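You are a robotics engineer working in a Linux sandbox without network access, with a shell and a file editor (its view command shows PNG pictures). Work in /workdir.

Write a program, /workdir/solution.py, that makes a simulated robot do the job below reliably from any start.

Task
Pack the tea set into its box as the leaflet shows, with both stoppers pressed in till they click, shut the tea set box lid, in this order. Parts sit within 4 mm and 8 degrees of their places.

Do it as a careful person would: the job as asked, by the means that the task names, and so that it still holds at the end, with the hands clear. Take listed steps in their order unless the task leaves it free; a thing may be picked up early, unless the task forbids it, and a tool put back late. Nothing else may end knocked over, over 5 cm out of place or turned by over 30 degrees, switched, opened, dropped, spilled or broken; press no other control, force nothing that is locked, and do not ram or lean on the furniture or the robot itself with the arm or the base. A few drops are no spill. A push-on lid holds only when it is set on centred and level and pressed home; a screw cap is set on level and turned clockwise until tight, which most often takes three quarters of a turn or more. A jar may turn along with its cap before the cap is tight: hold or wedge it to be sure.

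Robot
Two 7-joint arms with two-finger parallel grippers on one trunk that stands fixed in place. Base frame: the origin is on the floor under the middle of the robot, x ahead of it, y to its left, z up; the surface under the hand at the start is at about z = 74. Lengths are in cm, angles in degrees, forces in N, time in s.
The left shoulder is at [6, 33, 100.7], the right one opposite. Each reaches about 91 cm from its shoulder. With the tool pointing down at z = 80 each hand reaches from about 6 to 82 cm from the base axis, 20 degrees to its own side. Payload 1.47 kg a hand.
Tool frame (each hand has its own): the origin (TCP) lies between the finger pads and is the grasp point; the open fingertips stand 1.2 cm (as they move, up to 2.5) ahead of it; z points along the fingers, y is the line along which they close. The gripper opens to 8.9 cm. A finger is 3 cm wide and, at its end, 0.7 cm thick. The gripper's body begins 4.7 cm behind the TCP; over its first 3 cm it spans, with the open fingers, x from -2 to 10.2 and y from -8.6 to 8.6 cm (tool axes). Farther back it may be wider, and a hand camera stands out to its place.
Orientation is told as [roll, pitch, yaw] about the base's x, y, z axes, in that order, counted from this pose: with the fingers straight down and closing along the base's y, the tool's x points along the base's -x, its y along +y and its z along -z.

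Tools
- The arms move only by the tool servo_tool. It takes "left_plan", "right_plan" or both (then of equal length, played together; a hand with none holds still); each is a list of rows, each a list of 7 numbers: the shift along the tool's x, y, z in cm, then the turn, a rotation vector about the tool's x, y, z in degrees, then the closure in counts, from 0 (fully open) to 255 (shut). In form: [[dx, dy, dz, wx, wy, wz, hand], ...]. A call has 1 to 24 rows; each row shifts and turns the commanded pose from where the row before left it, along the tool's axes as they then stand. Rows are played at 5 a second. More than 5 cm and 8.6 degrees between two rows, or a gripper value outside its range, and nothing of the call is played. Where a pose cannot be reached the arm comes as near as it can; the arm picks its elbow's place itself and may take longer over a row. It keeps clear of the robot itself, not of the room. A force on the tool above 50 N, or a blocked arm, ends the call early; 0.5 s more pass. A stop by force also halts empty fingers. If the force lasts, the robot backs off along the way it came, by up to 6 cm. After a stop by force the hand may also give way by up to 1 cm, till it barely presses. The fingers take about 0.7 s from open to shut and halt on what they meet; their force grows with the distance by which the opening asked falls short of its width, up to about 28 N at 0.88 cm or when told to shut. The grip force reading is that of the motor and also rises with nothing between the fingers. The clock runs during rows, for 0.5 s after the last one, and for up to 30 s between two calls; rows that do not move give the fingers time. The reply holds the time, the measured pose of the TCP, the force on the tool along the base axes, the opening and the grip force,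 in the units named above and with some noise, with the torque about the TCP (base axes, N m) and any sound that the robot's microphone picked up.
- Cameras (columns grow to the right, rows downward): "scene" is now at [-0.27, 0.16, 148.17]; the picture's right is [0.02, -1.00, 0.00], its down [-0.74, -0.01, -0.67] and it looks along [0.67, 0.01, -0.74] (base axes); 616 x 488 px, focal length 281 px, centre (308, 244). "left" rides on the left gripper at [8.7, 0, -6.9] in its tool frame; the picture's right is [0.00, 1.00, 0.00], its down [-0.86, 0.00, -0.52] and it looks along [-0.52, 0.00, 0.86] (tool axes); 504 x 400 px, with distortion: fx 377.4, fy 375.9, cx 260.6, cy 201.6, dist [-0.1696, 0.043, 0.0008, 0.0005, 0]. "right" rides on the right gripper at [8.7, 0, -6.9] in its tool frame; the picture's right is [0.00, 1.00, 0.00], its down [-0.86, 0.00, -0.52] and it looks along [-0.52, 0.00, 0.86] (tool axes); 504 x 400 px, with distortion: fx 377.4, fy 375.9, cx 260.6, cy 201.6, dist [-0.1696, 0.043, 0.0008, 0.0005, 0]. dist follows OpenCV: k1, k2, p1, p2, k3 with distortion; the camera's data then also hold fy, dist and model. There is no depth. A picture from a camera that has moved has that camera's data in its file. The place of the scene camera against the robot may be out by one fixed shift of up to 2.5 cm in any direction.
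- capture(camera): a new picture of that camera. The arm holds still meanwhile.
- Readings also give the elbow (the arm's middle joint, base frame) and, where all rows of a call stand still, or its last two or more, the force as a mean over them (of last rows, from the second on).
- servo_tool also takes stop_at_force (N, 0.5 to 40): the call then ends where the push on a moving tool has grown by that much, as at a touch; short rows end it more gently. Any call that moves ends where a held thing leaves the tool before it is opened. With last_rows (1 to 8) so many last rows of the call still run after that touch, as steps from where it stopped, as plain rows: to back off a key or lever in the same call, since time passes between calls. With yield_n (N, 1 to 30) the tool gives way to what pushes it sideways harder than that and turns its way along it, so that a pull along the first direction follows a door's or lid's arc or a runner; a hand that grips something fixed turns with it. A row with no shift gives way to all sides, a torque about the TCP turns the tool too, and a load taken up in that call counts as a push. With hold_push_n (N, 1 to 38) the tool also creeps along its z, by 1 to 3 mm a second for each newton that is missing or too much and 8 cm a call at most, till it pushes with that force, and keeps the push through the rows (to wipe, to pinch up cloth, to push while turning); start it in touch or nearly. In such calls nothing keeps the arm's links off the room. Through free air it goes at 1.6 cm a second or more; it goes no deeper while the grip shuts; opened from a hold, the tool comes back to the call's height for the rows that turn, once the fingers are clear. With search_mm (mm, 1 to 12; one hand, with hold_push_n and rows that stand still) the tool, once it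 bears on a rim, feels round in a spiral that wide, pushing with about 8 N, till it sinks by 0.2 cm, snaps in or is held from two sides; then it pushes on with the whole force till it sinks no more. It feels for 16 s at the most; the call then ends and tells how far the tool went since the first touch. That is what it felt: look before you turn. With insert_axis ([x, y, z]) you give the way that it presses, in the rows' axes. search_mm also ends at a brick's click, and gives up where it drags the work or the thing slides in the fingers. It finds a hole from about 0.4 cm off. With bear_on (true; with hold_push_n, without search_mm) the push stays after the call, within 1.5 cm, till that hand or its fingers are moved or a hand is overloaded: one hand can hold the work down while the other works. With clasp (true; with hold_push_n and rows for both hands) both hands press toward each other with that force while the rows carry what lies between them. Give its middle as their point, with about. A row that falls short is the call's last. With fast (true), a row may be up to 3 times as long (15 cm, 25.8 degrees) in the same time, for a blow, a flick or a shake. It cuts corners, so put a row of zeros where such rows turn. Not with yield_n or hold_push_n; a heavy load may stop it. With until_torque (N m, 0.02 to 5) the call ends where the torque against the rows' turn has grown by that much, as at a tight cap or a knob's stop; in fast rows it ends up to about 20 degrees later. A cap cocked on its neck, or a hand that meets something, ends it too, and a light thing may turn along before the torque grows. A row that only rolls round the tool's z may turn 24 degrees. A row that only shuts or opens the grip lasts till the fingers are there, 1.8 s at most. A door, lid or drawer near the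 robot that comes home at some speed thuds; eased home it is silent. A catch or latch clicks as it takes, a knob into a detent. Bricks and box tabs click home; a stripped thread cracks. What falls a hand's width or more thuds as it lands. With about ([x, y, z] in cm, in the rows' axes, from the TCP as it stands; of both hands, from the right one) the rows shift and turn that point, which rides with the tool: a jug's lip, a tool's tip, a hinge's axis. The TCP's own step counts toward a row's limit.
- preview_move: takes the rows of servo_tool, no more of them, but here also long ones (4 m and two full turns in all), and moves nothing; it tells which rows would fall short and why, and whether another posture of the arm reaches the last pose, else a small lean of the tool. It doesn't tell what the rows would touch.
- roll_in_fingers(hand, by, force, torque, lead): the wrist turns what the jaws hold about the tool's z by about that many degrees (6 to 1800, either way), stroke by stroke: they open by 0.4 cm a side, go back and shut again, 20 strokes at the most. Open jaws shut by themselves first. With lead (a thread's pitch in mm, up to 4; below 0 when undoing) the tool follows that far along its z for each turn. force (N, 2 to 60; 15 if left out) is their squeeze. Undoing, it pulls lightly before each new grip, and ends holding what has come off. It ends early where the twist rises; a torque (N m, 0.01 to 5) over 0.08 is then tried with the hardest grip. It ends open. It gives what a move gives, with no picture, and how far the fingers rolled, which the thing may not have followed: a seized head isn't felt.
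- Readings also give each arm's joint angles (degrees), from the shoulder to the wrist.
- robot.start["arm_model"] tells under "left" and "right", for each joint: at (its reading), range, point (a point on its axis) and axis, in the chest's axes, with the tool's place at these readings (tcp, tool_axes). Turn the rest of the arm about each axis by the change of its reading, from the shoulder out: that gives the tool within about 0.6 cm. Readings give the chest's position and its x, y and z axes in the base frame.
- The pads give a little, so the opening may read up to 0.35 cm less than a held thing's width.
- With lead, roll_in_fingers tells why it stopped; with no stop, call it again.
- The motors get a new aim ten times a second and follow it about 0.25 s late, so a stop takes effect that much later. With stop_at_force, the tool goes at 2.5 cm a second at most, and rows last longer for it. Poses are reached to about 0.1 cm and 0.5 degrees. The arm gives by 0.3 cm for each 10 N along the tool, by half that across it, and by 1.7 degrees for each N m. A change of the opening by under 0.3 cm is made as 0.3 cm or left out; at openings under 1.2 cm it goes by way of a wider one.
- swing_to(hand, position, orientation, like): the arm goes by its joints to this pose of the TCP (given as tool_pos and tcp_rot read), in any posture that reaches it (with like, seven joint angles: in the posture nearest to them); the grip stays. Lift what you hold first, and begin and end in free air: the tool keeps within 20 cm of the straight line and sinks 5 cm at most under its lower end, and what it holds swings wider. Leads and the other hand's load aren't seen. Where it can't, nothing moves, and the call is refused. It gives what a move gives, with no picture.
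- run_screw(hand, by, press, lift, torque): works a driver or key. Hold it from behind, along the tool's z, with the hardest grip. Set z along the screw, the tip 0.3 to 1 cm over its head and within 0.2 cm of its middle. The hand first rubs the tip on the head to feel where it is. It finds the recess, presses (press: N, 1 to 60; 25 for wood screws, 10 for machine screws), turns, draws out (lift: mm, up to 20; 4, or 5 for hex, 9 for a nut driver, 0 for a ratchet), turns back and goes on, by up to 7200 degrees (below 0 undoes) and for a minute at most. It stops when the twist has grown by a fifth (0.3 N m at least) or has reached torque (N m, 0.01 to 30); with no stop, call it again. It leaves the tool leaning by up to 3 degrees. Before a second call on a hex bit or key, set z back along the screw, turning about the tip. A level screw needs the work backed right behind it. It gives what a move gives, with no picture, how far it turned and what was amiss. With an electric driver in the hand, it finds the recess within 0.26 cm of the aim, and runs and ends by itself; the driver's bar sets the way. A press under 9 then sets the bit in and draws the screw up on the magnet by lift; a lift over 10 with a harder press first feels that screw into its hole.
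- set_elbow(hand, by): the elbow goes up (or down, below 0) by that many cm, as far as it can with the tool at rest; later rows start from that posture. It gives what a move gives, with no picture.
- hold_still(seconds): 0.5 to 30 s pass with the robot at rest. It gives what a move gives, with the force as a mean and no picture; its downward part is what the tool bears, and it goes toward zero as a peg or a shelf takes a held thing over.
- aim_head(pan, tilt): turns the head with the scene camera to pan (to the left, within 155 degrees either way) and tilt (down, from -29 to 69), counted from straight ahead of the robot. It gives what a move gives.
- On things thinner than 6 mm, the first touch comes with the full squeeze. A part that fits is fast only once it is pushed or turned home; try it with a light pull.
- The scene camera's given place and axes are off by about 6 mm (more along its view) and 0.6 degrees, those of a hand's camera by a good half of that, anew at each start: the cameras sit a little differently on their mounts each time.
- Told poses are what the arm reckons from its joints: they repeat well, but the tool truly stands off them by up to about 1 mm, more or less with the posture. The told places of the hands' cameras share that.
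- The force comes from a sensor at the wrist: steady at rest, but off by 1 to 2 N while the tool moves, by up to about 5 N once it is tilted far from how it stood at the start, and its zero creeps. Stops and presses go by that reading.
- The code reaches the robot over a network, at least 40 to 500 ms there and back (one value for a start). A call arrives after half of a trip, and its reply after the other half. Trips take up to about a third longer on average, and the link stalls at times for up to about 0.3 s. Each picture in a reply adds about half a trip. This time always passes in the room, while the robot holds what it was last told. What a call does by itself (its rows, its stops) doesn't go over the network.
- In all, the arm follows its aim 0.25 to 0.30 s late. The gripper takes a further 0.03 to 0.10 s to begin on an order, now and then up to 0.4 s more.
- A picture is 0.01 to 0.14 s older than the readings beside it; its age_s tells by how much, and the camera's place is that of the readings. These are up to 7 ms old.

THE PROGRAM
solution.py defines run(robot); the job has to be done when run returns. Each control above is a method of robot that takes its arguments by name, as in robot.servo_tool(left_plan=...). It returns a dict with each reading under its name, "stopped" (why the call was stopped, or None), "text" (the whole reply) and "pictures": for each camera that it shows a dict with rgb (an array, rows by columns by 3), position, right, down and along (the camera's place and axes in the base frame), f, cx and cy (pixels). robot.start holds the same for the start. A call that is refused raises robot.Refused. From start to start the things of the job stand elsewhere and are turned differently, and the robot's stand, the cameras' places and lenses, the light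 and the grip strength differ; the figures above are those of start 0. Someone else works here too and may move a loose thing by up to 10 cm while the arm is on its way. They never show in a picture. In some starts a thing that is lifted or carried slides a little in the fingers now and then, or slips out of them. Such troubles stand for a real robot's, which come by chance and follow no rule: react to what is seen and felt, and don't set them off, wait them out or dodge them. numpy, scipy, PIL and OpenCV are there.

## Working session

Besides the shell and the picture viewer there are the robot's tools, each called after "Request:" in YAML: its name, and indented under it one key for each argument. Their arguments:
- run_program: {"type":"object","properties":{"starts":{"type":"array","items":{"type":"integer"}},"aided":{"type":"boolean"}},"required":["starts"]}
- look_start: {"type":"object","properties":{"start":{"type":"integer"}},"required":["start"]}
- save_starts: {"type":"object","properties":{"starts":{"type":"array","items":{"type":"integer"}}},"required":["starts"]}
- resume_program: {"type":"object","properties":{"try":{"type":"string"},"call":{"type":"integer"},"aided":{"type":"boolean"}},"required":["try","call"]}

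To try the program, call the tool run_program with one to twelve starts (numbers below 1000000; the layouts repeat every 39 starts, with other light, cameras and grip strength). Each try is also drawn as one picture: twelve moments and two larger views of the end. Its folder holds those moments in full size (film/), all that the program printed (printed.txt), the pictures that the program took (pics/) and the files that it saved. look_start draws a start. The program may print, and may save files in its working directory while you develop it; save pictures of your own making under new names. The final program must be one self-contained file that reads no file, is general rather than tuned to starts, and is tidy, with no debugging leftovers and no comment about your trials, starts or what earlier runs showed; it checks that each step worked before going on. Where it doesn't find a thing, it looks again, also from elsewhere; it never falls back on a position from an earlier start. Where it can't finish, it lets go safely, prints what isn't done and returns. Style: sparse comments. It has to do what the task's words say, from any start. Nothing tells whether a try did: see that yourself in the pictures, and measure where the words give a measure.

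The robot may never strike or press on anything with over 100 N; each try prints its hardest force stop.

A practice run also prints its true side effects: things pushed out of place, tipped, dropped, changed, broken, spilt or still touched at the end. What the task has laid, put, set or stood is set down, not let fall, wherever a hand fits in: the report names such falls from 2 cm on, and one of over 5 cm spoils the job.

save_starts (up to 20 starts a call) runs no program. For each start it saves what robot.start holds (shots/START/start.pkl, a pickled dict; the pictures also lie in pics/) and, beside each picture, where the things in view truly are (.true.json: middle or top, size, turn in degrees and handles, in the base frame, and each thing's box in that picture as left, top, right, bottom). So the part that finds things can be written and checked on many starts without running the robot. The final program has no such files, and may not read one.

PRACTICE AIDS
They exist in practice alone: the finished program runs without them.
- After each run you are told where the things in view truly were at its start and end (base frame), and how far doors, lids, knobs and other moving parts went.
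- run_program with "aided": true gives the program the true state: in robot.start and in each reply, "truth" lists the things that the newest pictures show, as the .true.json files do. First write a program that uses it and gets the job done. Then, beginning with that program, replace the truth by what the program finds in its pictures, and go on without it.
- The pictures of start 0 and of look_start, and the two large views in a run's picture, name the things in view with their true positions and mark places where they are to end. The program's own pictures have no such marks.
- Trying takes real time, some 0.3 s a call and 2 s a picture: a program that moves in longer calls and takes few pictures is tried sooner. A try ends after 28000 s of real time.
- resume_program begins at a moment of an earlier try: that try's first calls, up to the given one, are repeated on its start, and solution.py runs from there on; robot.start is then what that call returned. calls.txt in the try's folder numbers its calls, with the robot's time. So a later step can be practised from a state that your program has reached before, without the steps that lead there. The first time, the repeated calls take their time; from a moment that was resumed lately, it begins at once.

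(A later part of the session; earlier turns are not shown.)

Request:
run_program:
  starts: [336,337,338]
  aided: false

```text
start 336: the program ran to its end; ended at 710 s after 428 calls; force stops 0; side effects: none; picture: runs/079_start336/film.png
truly, at the start (base frame, cm): tea set box middle [62.7, 1.0, 75.8], turned -85.0 degrees; celadon pot middle [61.3, 31.8, 76.4], turned -39.0 degrees; celadon pot lid middle [41.8, 6.2, 75.4], turned 20.0 degrees; celadon pitcher middle [27.0, -11.7, 76.6], turned -51.0 degrees; celadon strainer middle [59.3, -27.3, 75.2], turned -121.0 degrees; small caddy middle [48.5, 33.5, 76.5], turned -21.0 degrees; small caddy middle [35.6, -30.8, 76.5], turned 80.0 degrees; celadon cup middle [37.5, 25.0, 75.5], turned 90.0 degrees; celadon cup middle [26.6, 25.4, 75.5], turned 81.0 degrees; celadon cup middle [26.1, 34.2, 75.5], turned -108.0 degrees; celadon cup middle [37.7, -19.0, 75.5], turned 162.0 degrees; celadon cup middle [25.3, -33.3, 75.5], turned 101.0 degrees; celadon cup middle [33.4, 1.1, 75.5], turned -112.0 degrees; clay tea pet middle [43.3, 13.6, 75.4], turned 96.0 degrees; clay lid rest middle [24.5, -1.7, 75.3], turned -79.0 degrees; bamboo scoop middle [55.8, -44.9, 74.7], turned -38.0 degrees
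truly, at the end (base frame, cm): tea set box middle [62.8, 0.9, 75.8], turned -85.0 degrees; celadon pot middle [68.4, 5.0, 77.2], turned -86.0 degrees; celadon pot lid middle [68.5, 4.4, 80.0], turned -84.0 degrees; celadon pitcher middle [69.3, -4.7, 77.4], turned -85.0 degrees; celadon strainer middle [69.5, -4.7, 80.2], turned -102.0 degrees; small caddy middle [67.8, 15.1, 77.3], turned -47.0 degrees; small caddy middle [70.0, -12.3, 77.3], turned 69.0 degrees; clay tea pet middle [61.0, 12.8, 77.6], turned 95.0 degrees; bamboo scoop middle [61.5, 0.2, 77.5], turned -86.0 degrees; caddy stopper middle [67.8, 15.1, 80.1], turned -153.0 degrees; caddy stopper middle [70.0, -12.3, 80.1], turned -45.0 degrees; tea set box lid middle [62.8, 0.9, 81.1], turned to -0.0 degrees (shut 0.0, open 108.0); cup box middle [30.5, -59.5, 76.2], turned -87.0 degrees; tea brick middle [40.0, -59.5, 75.3], turned -87.0 degrees; sample tin middle [49.5, -59.5, 76.2], turned -90.0 degrees
truly, parts that move: tea set box lid turns from 0 (shut) to 108 (open) degrees: -0 at the start, -0 to -0 on the way, -0 at the end
Setback: the right hand did not arrive: stopped (right hand): the held thing left the tool; the commanded pose is now the measured one
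The tea set is packed and the lid is shut.

start 337: the program ran to its end; ended at 897 s after 578 calls; force stops 0; side effects: none; picture: runs/079_start337/film.png
truly, at the start (base frame, cm): tea set box middle [60.0, 4.0, 75.8], turned -90.0 degrees; celadon pot middle [86.0, 34.3, 76.4], turned -166.0 degrees; celadon pot lid middle [52.8, 41.2, 75.4], turned -78.0 degrees; celadon pitcher middle [50.2, -23.3, 76.6], turned -149.0 degrees; celadon strainer middle [62.7, -25.0, 75.2], turned 20.0 degrees; small caddy middle [42.8, 14.6, 76.5], turned -7.0 degrees; small caddy middle [47.0, -41.6, 76.5], turned 118.0 degrees; celadon cup middle [56.7, 27.8, 75.5], turned 43.0 degrees; celadon cup middle [72.6, 37.7, 75.5], turned 9.0 degrees; celadon cup middle [43.1, 38.6, 75.5], turned -51.0 degrees; celadon cup middle [80.8, -17.7, 75.5], turned -84.0 degrees; celadon cup middle [73.4, -40.0, 75.5], turned 0.0 degrees; celadon cup middle [64.6, -34.5, 75.5], turned -167.0 degrees; clay tea pet middle [59.2, 40.0, 75.4], turned 164.0 degrees; clay lid rest middle [57.8, -36.8, 75.3], turned 74.0 degrees; bamboo scoop middle [88.2, -11.7, 74.7], turned 90.0 degrees
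truly, at the end (base frame, cm): tea set box middle [60.1, 4.1, 75.8], turned -90.0 degrees; celadon pot middle [66.2, 7.7, 77.2], turned -97.0 degrees; celadon pot lid middle [66.1, 7.1, 80.0], turned -87.0 degrees; celadon pitcher middle [66.2, -1.9, 77.4], turned -91.0 degrees; celadon strainer middle [66.2, -1.9, 80.2], turned 35.0 degrees; small caddy middle [66.2, 17.8, 77.3], turned -36.0 degrees; small caddy middle [66.4, -9.5, 77.3], turned 118.0 degrees; bamboo scoop middle [58.9, 3.6, 77.5], turned 91.0 degrees; caddy stopper middle [66.2, 17.8, 80.1], turned -22.0 degrees; caddy stopper middle [66.4, -9.5, 80.1], turned -138.0 degrees; tea set box lid middle [60.1, 4.1, 81.1], turned to -0.0 degrees (shut 0.0, open 108.0); cup box middle [50.5, -54.5, 76.2], turned -87.0 degrees
truly, parts that move: tea set box lid turns from 0 (shut) to 108 (open) degrees: -0 at the start, -0 to -0 on the way, -0 at the end
Setback: the right hand did not arrive: stopped (right hand): the held thing left the tool; the commanded pose is now the measured one
The tea set is packed and the lid is shut.

start 338: the program ran to its end; ended at 778 s after 410 calls; force stops 0; side effects: none; picture: runs/079_start338/film.png
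truly, at the start (base frame, cm): tea set box middle [72.0, -0.9, 75.8], turned -91.0 degrees; celadon pot middle [72.7, 32.5, 76.4], turned 60.0 degrees; celadon pot lid middle [51.9, 8.4, 75.4], turned 6.0 degrees; celadon pitcher middle [60.0, -42.7, 76.6], turned 7.0 degrees; celadon strainer middle [41.3, -28.8, 75.2], turned 16.0 degrees; small caddy middle [61.5, 31.2, 76.5], turned 119.0 degrees; small caddy middle [61.2, -33.9, 76.5], turned -179.0 degrees; celadon cup middle [55.7, 22.3, 75.5], turned 107.0 degrees; celadon cup middle [47.4, 29.3, 75.5], turned 150.0 degrees; celadon cup middle [46.0, 20.5, 75.5], turned 134.0 degrees; celadon cup middle [46.3, -37.9, 75.5], turned -33.0 degrees; celadon cup middle [44.8, 4.0, 75.5], turned -101.0 degrees; celadon cup middle [55.6, -23.3, 75.5], turned 76.0 degrees; clay tea pet middle [52.1, 39.6, 75.4], turned 109.0 degrees; clay lid rest middle [73.3, -44.8, 75.3], turned 102.0 degrees; bamboo scoop middle [74.7, -32.2, 74.7], turned -110.0 degrees
truly, at the end (base frame, cm): tea set box middle [71.7, -1.0, 75.8], turned -90.0 degrees; celadon pot middle [77.8, 2.7, 77.2], turned -90.0 degrees; celadon pot lid middle [77.8, 2.1, 80.0], turned -90.0 degrees; celadon pitcher middle [77.8, -7.2, 77.4], turned -90.0 degrees; celadon strainer middle [77.9, -7.1, 80.2], turned 45.0 degrees; small caddy middle [77.7, 12.7, 77.3], turned 89.0 degrees; bamboo scoop middle [70.3, -1.5, 77.5], turned -90.0 degrees; tea set box lid middle [71.7, -1.0, 81.1], turned to -0.0 degrees (shut 0.0, open 108.0); cup box middle [50.5, -59.5, 76.2], turned -87.0 degrees
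truly, parts that move: tea set box lid turns from 0 (shut) to 108 (open) degrees: -0 at the start, -0 to -0 on the way, -0 at the end
The tea set is packed and the lid is shut.
```

```bash
cd /workdir && ls dev | head -100 && ls runs/079_start337 && ls runs/079_start337/pics | wc -l && cat runs/079_start337/printed.txt && grep -n "left the tool" runs/079_start337/calls.txt runs/079_start336/calls.txt | head
```

```text
armv.py
b1.py
b2.py
b3.py
b4.py
b5.py
b6.py
b7.py
b8.py
ba.py
ba2.py
bak
body_173.py
body_261.py
body_lid.py
body_pet.py
body_ref.py
build.sh
c1.py
c10.py
c11.py
c12.py
c13.py
c14.py
c15.py
c16.py
c17.py
c18.py
c19.py
c2.py
c20.py
c21.py
c22.py
c23.py
c24.py
c25.py
c25b.py
c26.py
c27.py
c28.py
c29.py
c3.py
c30.py
c31.py
c32.py
c33.py
c34.py
c35.py
c36.py
c37.py
c38.py
c39.py
c4.py
c40.py
c41.py
c42.py
c43.py
c44.py
c45.py
c46.py
c47.py
c48.py
c49.py
c5.py
c50.py
c51.py
c52.py
c53.py
c54.py
c55.py
c56.py
c57.py
c58.py
c58b.py
c58c.py
c59.py
c6.py
c60.py
c7.py
c8.py
c9.py
cal0.pkl
cam.py
close.py
col.py
crop.py
cturn.py
d1.py
d2.py
d3.py
d4.py
d5.py
d6.py
d7.py
d8.py
data.py
e076.txt
e077.txt
e078.txt
e1.py
calls.txt
film
film.png
pics
printed.txt
solution.py
190
Setback: the right hand did not arrive: stopped (right hand): the held thing left the tool; the commanded pose is now the measured one
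The tea set is packed and the lid is shut.
```

View /workdir/runs/079_start337/film.png

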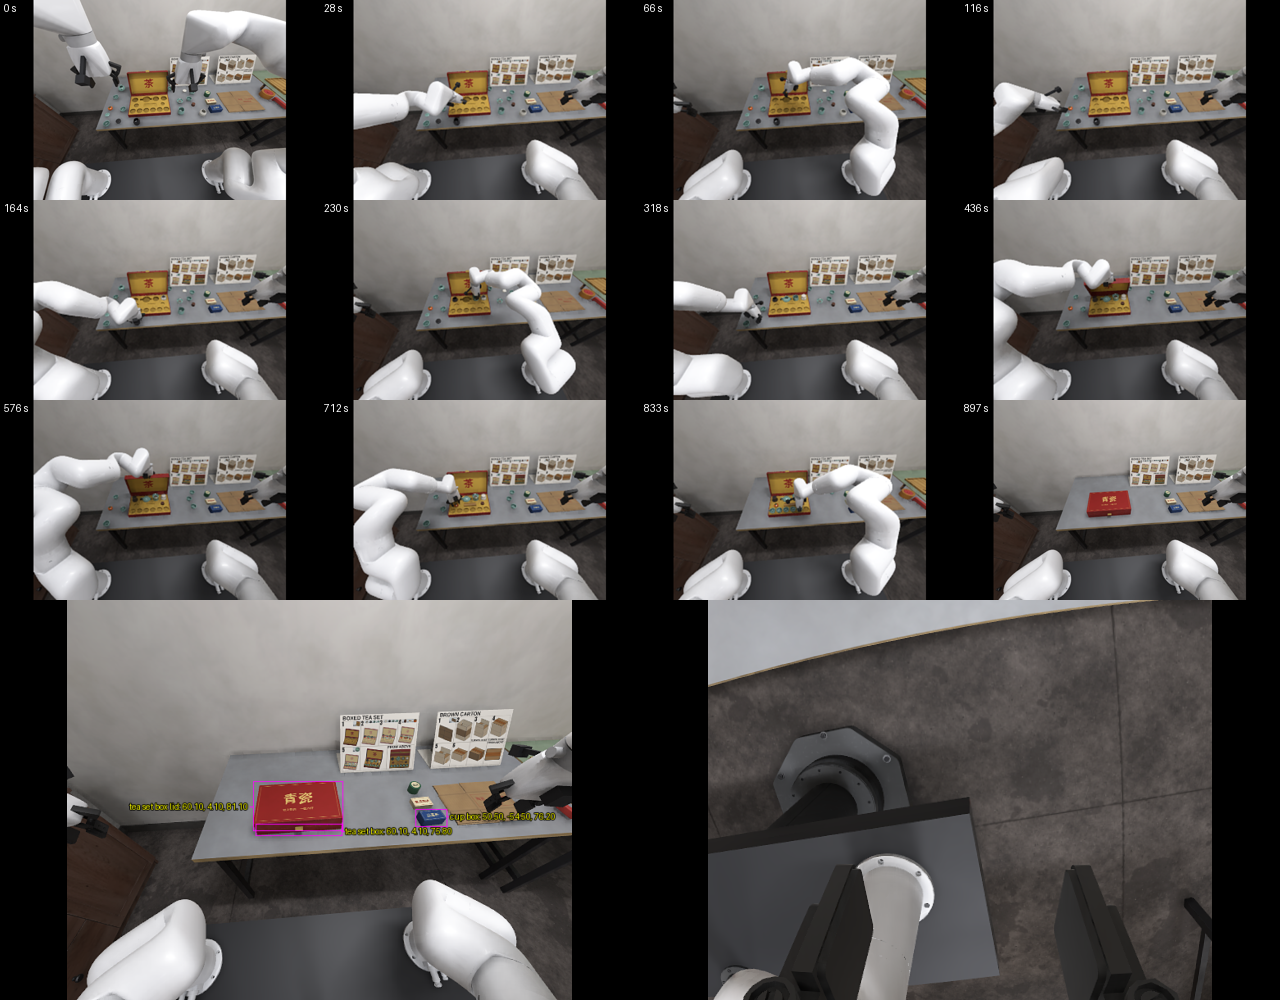

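```bash
cd /workdir && ls -t dev/*.py dev/*.sh | head -12; for f in $(ls -t dev/*.py | head -4); do echo "== $f"; head -50 $f; done
```

```text
dev/seats.py
dev/inside.py
dev/ends.py
dev/body_261.py
dev/c60.py
dev/x1.py
dev/c59.py
dev/x3.py
dev/c58c.py
dev/fa2.py
dev/c58b.py
dev/c58.py
== dev/seats.py
# seats.py RUN start:x,y,yaw ... : each place in the last close picture that has it between the fingers, with the wanted outline
from load import *
import sys,glob,json
rows=[];S=[s for s in SEATS if s.kind not in (WHITE_CADDY,BLACK_CADDY,PITCHER,POT)]
for a in sys.argv[2:]:
    s,b=a.split(':');x,y,yaw=map(float,b.split(','));w=World();w.box=frame((x,y,74),yaw);d=f'/workdir/runs/{sys.argv[1]}_start{s}/pics/'
    fs=sorted((f for f in glob.glob(d+'*.png') if 'scene' not in f),key=lambda f:-int(f.split('/')[-1].split('_')[0]));V=[]
    for f in fs:
        p=json.load(open(f[:-3]+'json'));im=cv2.imread(f);p['rgb']=im[...,::-1];V.append((f,im,View(p,(0,0))))
    row=[]
    for st in S:
        T=w.seat_pose(st);c=apply(T,UP*st.kind.height*0.8);R=6.6 if st.kind in (SCOOP,POT_LID) else 4.2;tile=np.zeros((120,120,3),np.uint8)
        for f,im,v in V:
            px=v.project(c)
            if abs(px[0]-260)<60 and 60<px[1]<350 and 5<v.depth(c)<26:
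                g=grid(np.linspace(-R,R,120),np.linspace(R,-R,120),[0]).reshape(120,120,3).transpose(1,0,2);q=v.project(c+g@w.box[:3,:3].T).astype(np.float32)
                t=cv2.remap(im,q[...,0],q[...,1],cv2.INTER_LINEAR);m=t[40:80,40:80].reshape(-1,3).mean(0)
                if m[2]>1.9*m[1]and m[2]>1.9*m[0] and abs(m[0]-m[1])<12: continue   # the shut lid
                tile=t;cv2.putText(tile,f.split('/')[-1].split('_')[0],(2,116),0,0.4,(255,255,255),1);break
        row.append(tile)
    cv2.putText(row[0],s,(2,14),0,0.55,(0,0,255),2);rows.append(np.hstack(row))
cv2.imwrite('v.png',np.vstack(rows))
== dev/inside.py
# inside.py RUN start:x,y,yaw ... : the latest hand pictures that show the packed box, straightened
from load import *
import sys,glob,json
rows=[]
for a in sys.argv[2:]:
    s,b=a.split(':');x,y,yaw=map(float,b.split(','));box=frame((x,y,74),yaw);d=f'/workdir/runs/{sys.argv[1]}_start{s}/pics/'
    fs=sorted((f for f in glob.glob(d+'*.png') if 'scene' not in f),key=lambda f:int(f.split('/')[-1].split('_')[0]))
    k=12;g=grid(np.arange(-19,19,1/k),np.arange(12,-12,-1/k),[4.4]).reshape(38*k,24*k,3).transpose(1,0,2);pts=apply(box,g)
    out=np.zeros((24*k,38*k,3),np.uint8);done=np.zeros(out.shape[:2],bool);cand=[]
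    for f in fs[::-1][:14]:
        p=json.load(open(f[:-3]+'json'));im=cv2.imread(f);p['rgb']=im[...,::-1];v=View(p,(0,0));px=v.project(pts).astype(np.float32)
        ok=(px>2).all(-1)&(px<[501,397]).all(-1)&(v.depth(pts)>3)&(v.depth(pts)<50)
        w=cv2.remap(im,px[...,0],px[...,1],cv2.INTER_LINEAR)*ok[...,None].astype(np.uint8)
        cand.append((ok.mean()-0.02*len(cand),f,w))
    row=[]
    for _,f,w in sorted(cand,key=lambda c:-c[0])[:3]:
        w=np.ascontiguousarray(w);cv2.putText(w,f'{s} {f.split("/")[-1][:-4]}',(3,14),0,0.5,(255,255,255),2);row.append(w)
    rows.append(np.hstack(row))
cv2.imwrite('v.png',np.vstack(rows))
== dev/ends.py
# ends.py FILE: lines "start boxx boxy boxyaw | kind x y z yaw; ..." from the reported end truth
from load import *
import sys
N=dict(pot=POT,lid=POT_LID,pit=PITCHER,str=STRAINER,cad=WHITE_CADDY,cup=CUP,pet=PET,rest=REST,sco=SCOOP,sto=WHITE_STOPPER)
BIAS={PET:0.15,SCOOP:-0.08,POT_LID:-0.08}
for l in open(sys.argv[1]):
    h,r=l.split('|');s,x,y,a=map(float,h.split());w=World();w.box=frame((x,y,74),a);out=[]
    for it in r.split(';'):
        k,*v=it.split();k=N[k];v=np.array(v,float);best=None
        for st in SEATS:
            if st.kind.profile==k.profile:
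                T=w.seat_pose(st);d=(v[:3]-apply(T,(-0.7*(k is POT),0,k.height/2+BIAS.get(k,0))))@T[:3,:3]
                if best is None or norm(d)<best[0]: best=(norm(d),abs(wrap(v[3]-a,k.period or 1e-9)),k.name)
        out.append(best)
    print(int(s),len(out),'listed; worst %.2f cm (%s)'%max((o[0],o[2]) for o in out),'worst turn %.0f (%s)'%max((o[1],o[2]) for o in out))
== dev/body_261.py
def body(pk, w, robot):
    pk.prepare = lambda: None
    w.parts = [p for p in w.parts if p.kind is not BLACK_STOPPER]
    pk.attempt(pk.seek, pk.arms[0], Part(BLACK_STOPPER, frame((71.08, 26.72, 77.94))))
    try: pk.work()
    finally: pk.finish()
```

```bash
cd /workdir/dev && python3 seats.py 079 336:62.8,0.9,5 337:60.1,4.1,0 338:71.7,-1.0,0 && cp v.png v1.png && python3 inside.py 079 336:62.8,0.9,5 337:60.1,4.1,0 338:71.7,-1.0,0 && cp v.png v2.png && head -2 e078.txt && cat > e079.txt <<'E'
336 62.8 0.9 5 | pot 68.4 5.0 77.2 -86; lid 68.5 4.4 80.0 -84; pit 69.3 -4.7 77.4 -85; str 69.5 -4.7 80.2 -102; cad 67.8 15.1 77.3 -47; cad 70.0 -12.3 77.3 69; pet 61.0 12.8 77.6 95; sco 61.5 0.2 77.5 -86; sto 67.8 15.1 80.1 -153; sto 70.0 -12.3 80.1 -45
337 60.1 4.1 0 | pot 66.2 7.7 77.2 -97; lid 66.1 7.1 80.0 -87; pit 66.2 -1.9 77.4 -91; str 66.2 -1.9 80.2 35; cad 66.2 17.8 77.3 -36; cad 66.4 -9.5 77.3 118; sco 58.9 3.6 77.5 91; sto 66.2 17.8 80.1 -22; sto 66.4 -9.5 80.1 -138
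338 71.7 -1.0 0 | pot 77.8 2.7 77.2 -90; lid 77.8 2.1 80.0 -90; pit 77.8 -7.2 77.4 -90; str 77.9 -7.1 80.2 45; cad 77.7 12.7 77.3 89; sco 70.3 -1.5 77.5 -90
E
python3 ends.py e079.txt; cd ..; cmp solution.py dev/bak/final_c60.py && echo same
```

```text
321 57.5 14.0 -85|pot 63.2 18.2 77.2 -85;lid 63.3 17.5 80.0 -85;pit 64.2 8.5 77.4 -88;str 64.2 8.6 80.2 0;cad 62.3 28.3 77.3 0;cad 64.9 1.0 77.3 0;cup 50.8 10.4 77.4 0;cup 49.7 22.1 77.4 0;cup 50.3 16.2 77.4 0;cup 51.3 4.7 77.4 0;sco 56.3 13.3 77.5 96;sto 62.3 28.3 80.1 0;sto 64.9 1.0 80.1 0
322 51.9 8.1 -91|pot 58.0 11.5 77.2 -92;pit 57.8 1.8 77.4 -93;str 57.9 1.8 80.2 0;cad 57.6 -5.8 77.3 0;cup 45.1 16.9 77.4 0;cup 44.9 11.1 77.4 0;cup 44.4 -6.3 77.4 0;cup 44.8 5.3 77.4 0;rest 50.7 -3.8 77.5 0;sco 50.6 7.6 77.5 88;sto 57.6 -5.8 80.1 0
336 10 listed; worst 21.22 cm (white stopper) worst turn 91 (pot)
337 9 listed; worst 20.95 cm (white stopper) worst turn 97 (pot)
338 6 listed; worst 12.20 cm (pitcher) worst turn 90 (scoop)
same
```

```bash
cd /workdir/dev && python3 seats.py 079 336:62.8,0.9,-85 337:60.1,4.1,-90 338:71.7,-1.0,-90 && cp v.png v1.png && python3 inside.py 079 336:62.8,0.9,-85 337:60.1,4.1,-90 338:71.7,-1.0,-90 && cp v.png v2.png && sed -i 's/^336 62.8 0.9 5 /336 62.8 0.9 -85 /; s/^337 60.1 4.1 0 /337 60.1 4.1 -90 /; s/^338 71.7 -1.0 0 /338 71.7 -1.0 -90 /' e079.txt && python3 ends.py e079.txt
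```

```text
336 10 listed; worst 0.22 cm (white stopper) worst turn 1 (scoop)
337 9 listed; worst 0.32 cm (white stopper) worst turn 7 (pot)
338 6 listed; worst 0.20 cm (strainer) worst turn 0 (white caddy)
```

View /workdir/dev/v1.png

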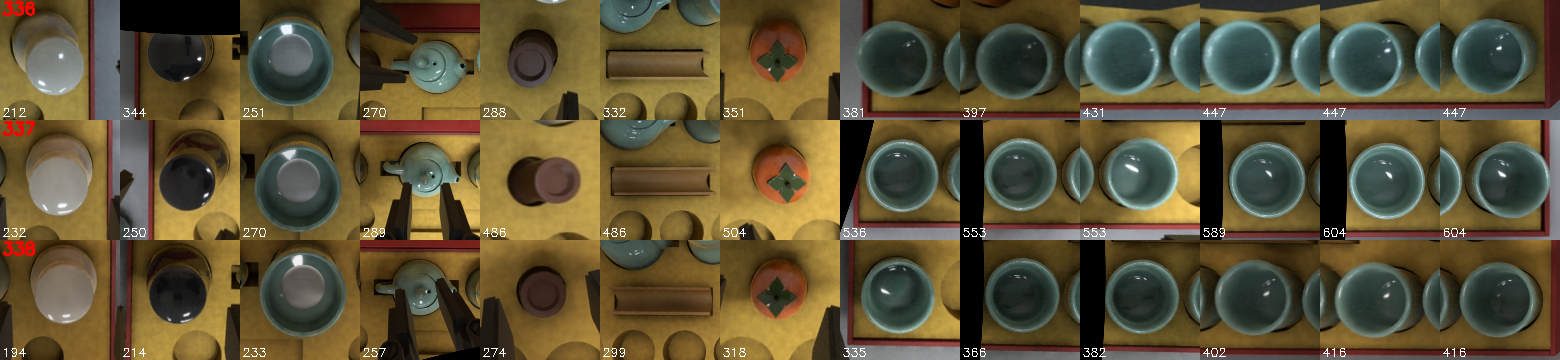

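View /workdir/dev/v2.png

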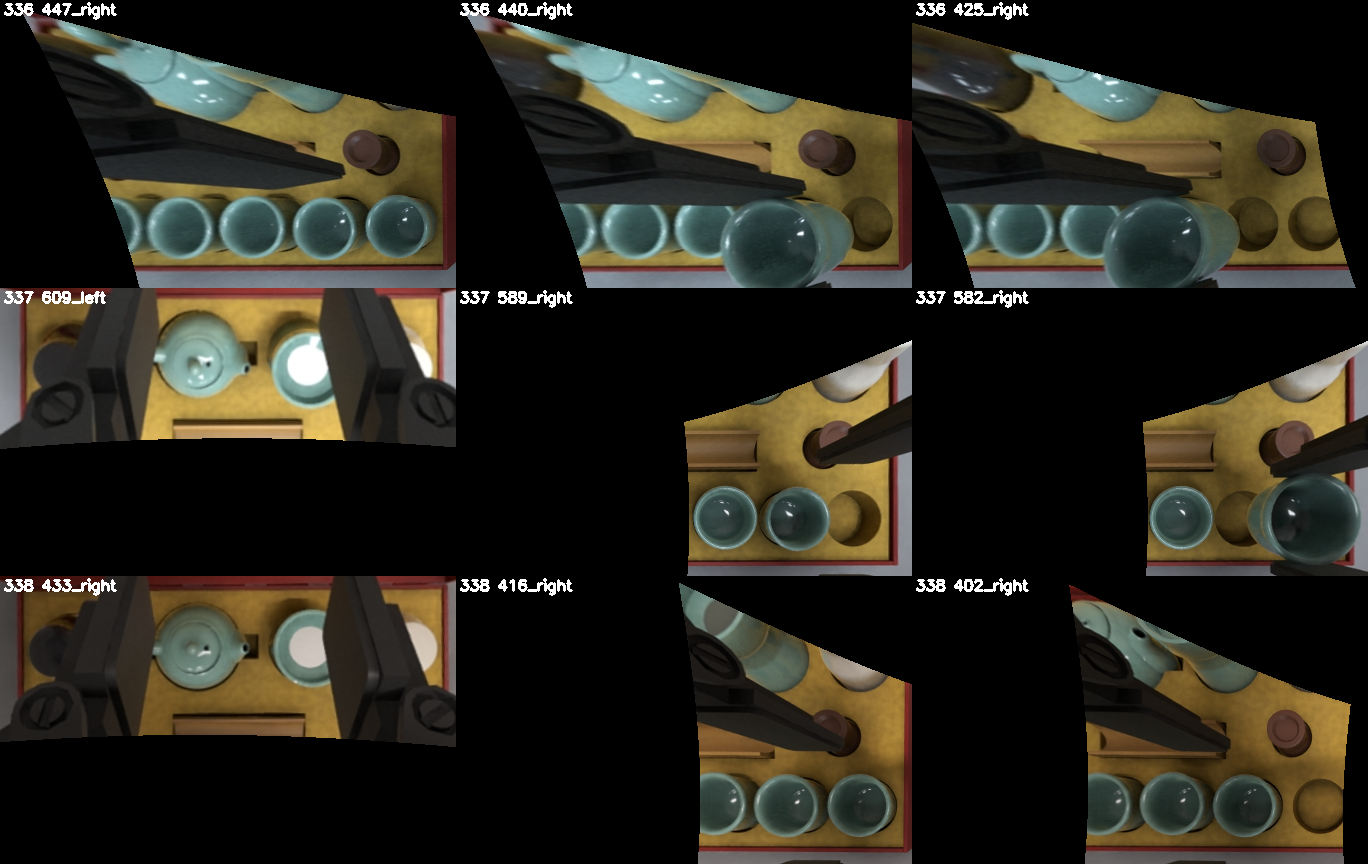

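```bash
cd /workdir && grep -nE "period|def (seated|is_seated|check|verify|sits|inspect)" solution.py | head -40; sed -n 1,3p runs/079_start337/calls.txt; ls runs/079_start337/pics/*.png | sed 's/.*\///' | tr '\n' ' '
```

```text
42:def wrap(a, period=360):
43:    return (a + period / 2) % period - period / 2
175:    period: int = 0             # turn after which it looks the same, 0 if round
258:             period=180, askew={0: 0, 180: 0}, lobes=[(x, 1.7, 0, 1.5) for x in (-4.4, -2.2, 2.2, 4.4)],
371:        turn = wrap(yaw - yaw_of(self.pose), self.kind.period)
886:    turns, reach = np.arange(0, kind.period, 2.0), max(1.2, 0.08 * float(view.scale(pose[:3, 3])))
899:    rival = score[np.abs(wrap(turns - turns[best], kind.period)) > 20].max()
1700:        mismatch = np.where(wrap(askew[:, None] - askew, kind.period or 15) == 0, 0, np.inf)
1726:        for spot, turn in itertools.product(spots, range(0, part.kind.period or 1, 45)):
2105:    def check_box(self):
2141:    def inspect(self, view, part, share):
2194:        pads, turn = frame(apply(pose, UP * kind.contact), arm.state[3]), bool(kind.period)
2206:        held, period = arm.load.pose, arm.load.kind.period
2208:        if period:
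2209:            state[3] += wrap(yaw_of(target) - yaw_of(tool_frame(state) @ held), period)
2291:    def sits_well(self, arm, part):
2301:                    and abs(wrap(yaw_of(off), kind.period or 1)) < {POT_LID: 15, POT: 8}.get(kind, 5.5))
2370:        part.pose = frame([*pose[:2, 3], height], yaw_of(pose) if part.kind.period else 0)
2407:    def check_lid(self, move, reason, failed=False):
1 3.1 s swing_to
2 3.2 s capture
3 6.2 s swing_to
000_left.png 000_right.png 000_scene.png 002_right.png 005_left.png 006_scene.png 010_left.png 016_left.png 020_left.png 030_left.png 035_right.png 039_right.png 045_right.png 049_right.png 058_right.png 066_left.png 071_left.png 082_right.png 090_left.png 095_right.png 099_right.png 108_right.png 115_right.png 122_left.png 130_left.png 137_left.png 142_right.png 152_right.png 154_right.png 158_right.png 160_right.png 163_right.png 172_right.png 179_right.png 183_right.png 189_left.png 199_left.png 206_left.png 212_left.png 217_right.png 225_right.png 232_right.png 237_left.png 244_left.png 250_left.png 256_right.png 264_right.png 270_right.png 275_left.png 283_left.png 289_left.png 295_right.png 301_right.png 308_right.png 313_left.png 329_right.png 338_right.png 351_left.png 358_right.png 369_right.png 376_left.png 391_right.png 399_right.png 413_left.png 416_left.png 436_right.png 447_right.png 464_left.png 469_right.png 477_right.png 483_right.png 486_right.png 491_left.png 497_left.png 504_left.png 507_left.png 513_left.png 519_left.png 521_left.png 530_left.png 536_left.png 539_left.png 547_left.png 553_left.png 559_right.png 566_right.png 572_right.png 575_right.png 582_right.png 589_right.png 592_right.png 598_right.png 604_right.png 609_left.png 634_scene.png 
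```

```bash
cd /workdir && sed -n 2188,2345p solution.py; cd dev; cat > /tmp/potv.py <<'E'
import sys;sys.path.insert(0,'/workdir/dev')
from load import *
import glob,json
w=World();w.box=frame((60.1,4.1,74),-90);d='/workdir/runs/079_start337/pics/'
st=[s for s in SEATS if s.kind is POT][0];T=w.seat_pose(st);c=apply(T,UP*3.5);tiles=[]
for f in sorted(glob.glob(d+'*.png')):
    if 'scene' in f: continue
    p=json.load(open(f[:-3]+'json'));im=cv2.imread(f);p['rgb']=im[...,::-1];v=View(p,(0,0));px=v.project(c)
    if abs(px[0]-260)<110 and 40<px[1]<360 and 5<v.depth(c)<32:
        g=grid(np.linspace(-8,8,240),np.linspace(8,-8,240),[0]).reshape(240,240,3).transpose(1,0,2);q=v.project(c+g@w.box[:3,:3].T).astype(np.float32)
        t=cv2.remap(im,q[...,0],q[...,1],cv2.INTER_LINEAR);cv2.putText(t,f.split('/')[-1][:-4],(2,14),0,0.5,(255,255,255),2);tiles.append(t)
while len(tiles)%6: tiles.append(tiles[0]*0)
cv2.imwrite('/workdir/dev/v.png',np.vstack([np.hstack(tiles[i:i+6]) for i in range(0,len(tiles),6)]))
E
python3 /tmp/potv.py
```

```text
        if not arm.holds_load():
            raise Mishap(f'the {kind.name} slipped out of the fingers')
        tip = tip_ahead(width)
        fingers = [cuboid(tool, (-1.55, 1.55), y, (tip - 5, tip + 0.05))
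                   for y in ((width / 2, width / 2 + 1.3), (-width / 2 - 1.3, -width / 2))]
        close, pose = [view.but(covered=0 * view.covered, solids=fingers)], tool @ load.pose
        pads, turn = frame(apply(pose, UP * kind.contact), arm.state[3]), bool(kind.period)
        rough = fit_part(close, kind, pose, (0.5, 0.1, 0.5, 1, 5, 0), (1.0, 0.5, 0.2), False, pads)[0]
        starts = [(pose, 0.05), (rough, 0.05), *[(frame(-UP * slide) @ pose, 0.15) for slide in (0.35, 0.7, 1.05)]]
        firm, *slid = (fit_part(close, kind, start, (0.08, 0.05, rise, 0.3, 1 + 2 * jolted, 2 * turn),
                                (0.25, 0.15, 0.1), True, pads) for start, rise in starts)
        pose, agree = max(firm, *slid, key=lambda found: found[1] + (0.1 if kind is SCOOP else 0.15) * (found is firm))
        if agree > 0.4:
            load.pose = inverse(tool) @ pose
        return view, Part(kind, tool @ load.pose)

    def aim(self, arm, target, heading):
        """The state at which the held part stands upright at the target."""
        held, period = arm.load.pose, arm.load.kind.period
        state = np.array([0, 0, 0, heading, upright_tilt(held)])
        if period:
            state[3] += wrap(yaw_of(target) - yaw_of(tool_frame(state) @ held), period)
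        return shifted(state, target[:3, 3] - (tool_frame(state) @ held)[:3, 3])

    def put(self, way, seat):
        """Lower the held part into its seat, feeling past any rim that it meets."""
        arm, world, kind = way.arm, self.world, seat.kind
        nudge = np.zeros(3)
        for attempt in range(5):
            held = arm.load.at
            self.refit_box(*self.sight_load(arm, attempt > 0))
            nudge *= norm(arm.load.at - held) < 0.35
            target = world.seat_pose(seat)
            if seat.host:
                target[:2, 3] = (target[:3, 3] + apply(world.filling(host_seat(seat)).pose, seat.at))[:2] / 2
            goal = shifted(self.aim(arm, target, way.put[3]), nudge)
            goal[2] = max(goal[2], way.put[2] + way.short - (0.1 if way.short else 1))
            depth = 1.0 if seat.host else FOAM - seat.at[2]
            if stopped := arm.align(shifted(goal, UP * (depth + 0.5 - way.short))):
                raise Mishap(f'lowering the {kind.name} was stopped: {stopped}')
            margin = 0.45 if kind in STOPPERS or way.short else 0.2
            away = self.feel_down(arm, shifted(goal, UP * margin), apply(target, UP * depth))
            if away is not None:
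                nudge += 0.16 * away
            elif self.press_home(arm, shifted(goal, UP * min(way.put[2] + way.short - goal[2], 0))):
                part = Part(kind, target, seat=seat)
                self.release(arm, part)
                return part
            arm.line(shifted(goal, UP * HOVER), 1.0)
        self.give_way(arm, goal, f'the {kind.name} does not go into its place')

    def feel_down(self, arm, goal, mouth):
        """Go down to the goal. If the load bears on a rim on the way, gives the way off that rim."""
        free = arm.wrench(mouth)
        for _ in range(3):
            if arm.line(goal, 0.25, stop_at_force=3.5):
                arm.line(shifted(arm.state, -0.25 * UP))
            force, torque = arm.wrench(mouth) - free
            if arm.state[2] < goal[2] + 0.2 and force[2] < 1 + 0.7 * norm(force[:2]):
                return None
            if norm(force) > 1.2:
                break
        away = force * [1, 1, 0] + np.cross(torque, UP) / arm.load.kind.extent
        return away / max(norm(away), 0.3)

    def press_home(self, arm, goal):
        if arm.load.kind not in STOPPERS:
            arm.line(goal, 0.25, stop_at_force=2)
            return True
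        for force in (13, 19, 25):
            arm.line(shifted(goal, -UP * force / 8), 0.15, stop_at_force=force)
            if arm.heard('snap'):
                return True
        return False

    def release(self, arm, part):
        self.world.parts.append(part)
        self.world.nudge = 0.0
        arm.let_go()

    def measure(self, views, part, rise):
        """Fit a part that is in the box. Gives the share of its edges that agree."""
        kind, world, boxes = part.kind, self.world, []
        seat = part.seat or self.seat_for(part)
        for view in views:
            self.refit_box(view)
            boxes.append(world.box)
        views = [view.but(pose=world.box @ inverse(box) @ view.pose, solids=view.solids + [world.foam()])
                 for view, box in zip(views, boxes)]
        spread = (0.3, 0.3, rise, 2, 2 * len(views), 4 * (kind is SCOOP))
        fits = [fit_part(views, kind, part.pose, spread, (0.5, 0.25, 0.12))]
        if kind is SCOOP and seat:      # its edges resemble those of its slot, and an end may lie on the foam
            for x, y in grid((-0.6, -0.3, 0, 0.3, 0.6), (-0.1, 0, 0.1)):
                start = world.seat_pose(seat) @ frame((x, y, 0.29 * bool(x)), (0, -3 * np.sign(x), 0))
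                fits.append(fit_part(views, kind, start, spread, (0.12, 0.1)))
        part.pose, agree = max(fits, key=lambda found: (
            found[1] - 0.015 * lean_of(found[0]) - 0.1 * norm(found[0][:3, 3] - part.at)))
        for view in views if len(kind.marks) else ():
            turned, clarity = turn_of(view, kind, part.pose)
            if clarity > 1.8:
                part.turn_to(yaw_of(turned), clarity)
        return agree

    def sits_well(self, arm, part):
        """Whether a packed part is as the leaflet shows. In any doubt, a look from another side decides."""
        kind, views = part.kind, [self.look(arm)]

        def well():
            part.pose, part.turn_weight = self.world.seat_pose(part.seat), 2.4
            agree = self.measure(views, part, 0.12 * len(views))
            off = inverse(self.world.seat_pose(part.seat)) @ part.pose
            end_on_rim = kind is SCOOP and (abs(off[2, 0]) > sin(1.7) or agree < 0.75)
            return (agree > 0.4 and norm(off[:3, 3]) < 0.38 and lean_of(off) < 5 and not end_on_rim
                    and abs(wrap(yaw_of(off), kind.period or 1)) < {POT_LID: 15, POT: 8}.get(kind, 5.5))

        if well() and part.turn_seen and kind not in (SCOOP, PITCHER):
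            return True
        with suppress(Mishap):
            views.append(self.close_up(part.at + UP * kind.belly, 19, views))
        return well()

    def carry(self, way):
        self.go(way.arm, shifted(way.put, UP * HOVER))

    def pack(self, part, seat):
        way = self.reach_for(part, self.world.seat_pose(seat))
        self.take(part, way)
        self.carry(way)
        part = self.put(way, seat)
        if not self.sits_well(way.arm, part) and part.kind not in STOPPERS:
            part.seat, part.trust = None, 1.0
            raise Mishap(f'the {part.kind.name} does not sit well')

    def stage(self, part, seat, shunned=None):
        """Move the part to a place on the table from which it can be packed."""
        if way := self.planner.righting(part, self.free_arms()):
            self.travel(way.arm, shifted(way.take, UP * HOVER), part.gape)
        elif (target := self.planner.staging(part, self.free_arms(), seat, shunned)) is not None:
            way = self.reach_for(part, target)
        else:
            return self.tow(part)
        self.take(part, way)
        self.carry(way)
        self.set_down(way.arm, part, way.put)
        return True

    def make_room(self, wanted):
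        """Move away a part that stands close by."""
        near = [part for part in self.world.loose()
                if part is not wanted and part.sure and self.seat_for(part) and wanted.crowded_from(part.at)]
        near.sort(key=lambda part: norm(part.at - wanted.at))
        return any(self.stage(part, self.seat_for(part), wanted) for part in near)

    def tow(self, part):
        """Pull and turn a scoop that cannot be gripped as it lies."""
        planner, world, arms = self.planner, self.world, self.free_arms()
        if not planner.towing(part, arms):
            return False
```

View /workdir/dev/v.png

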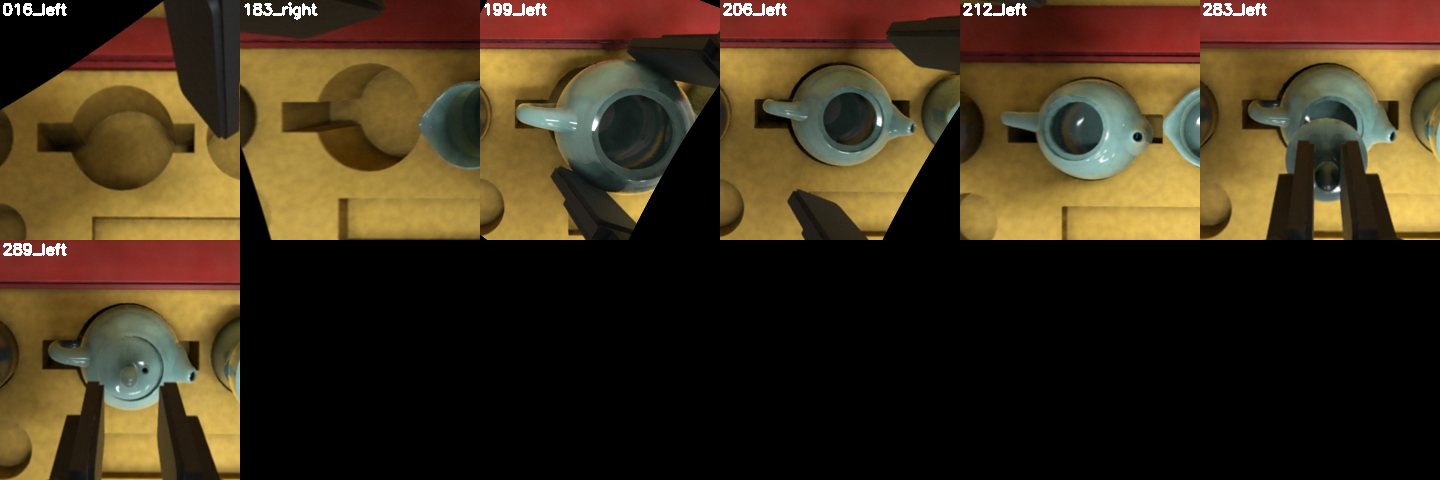

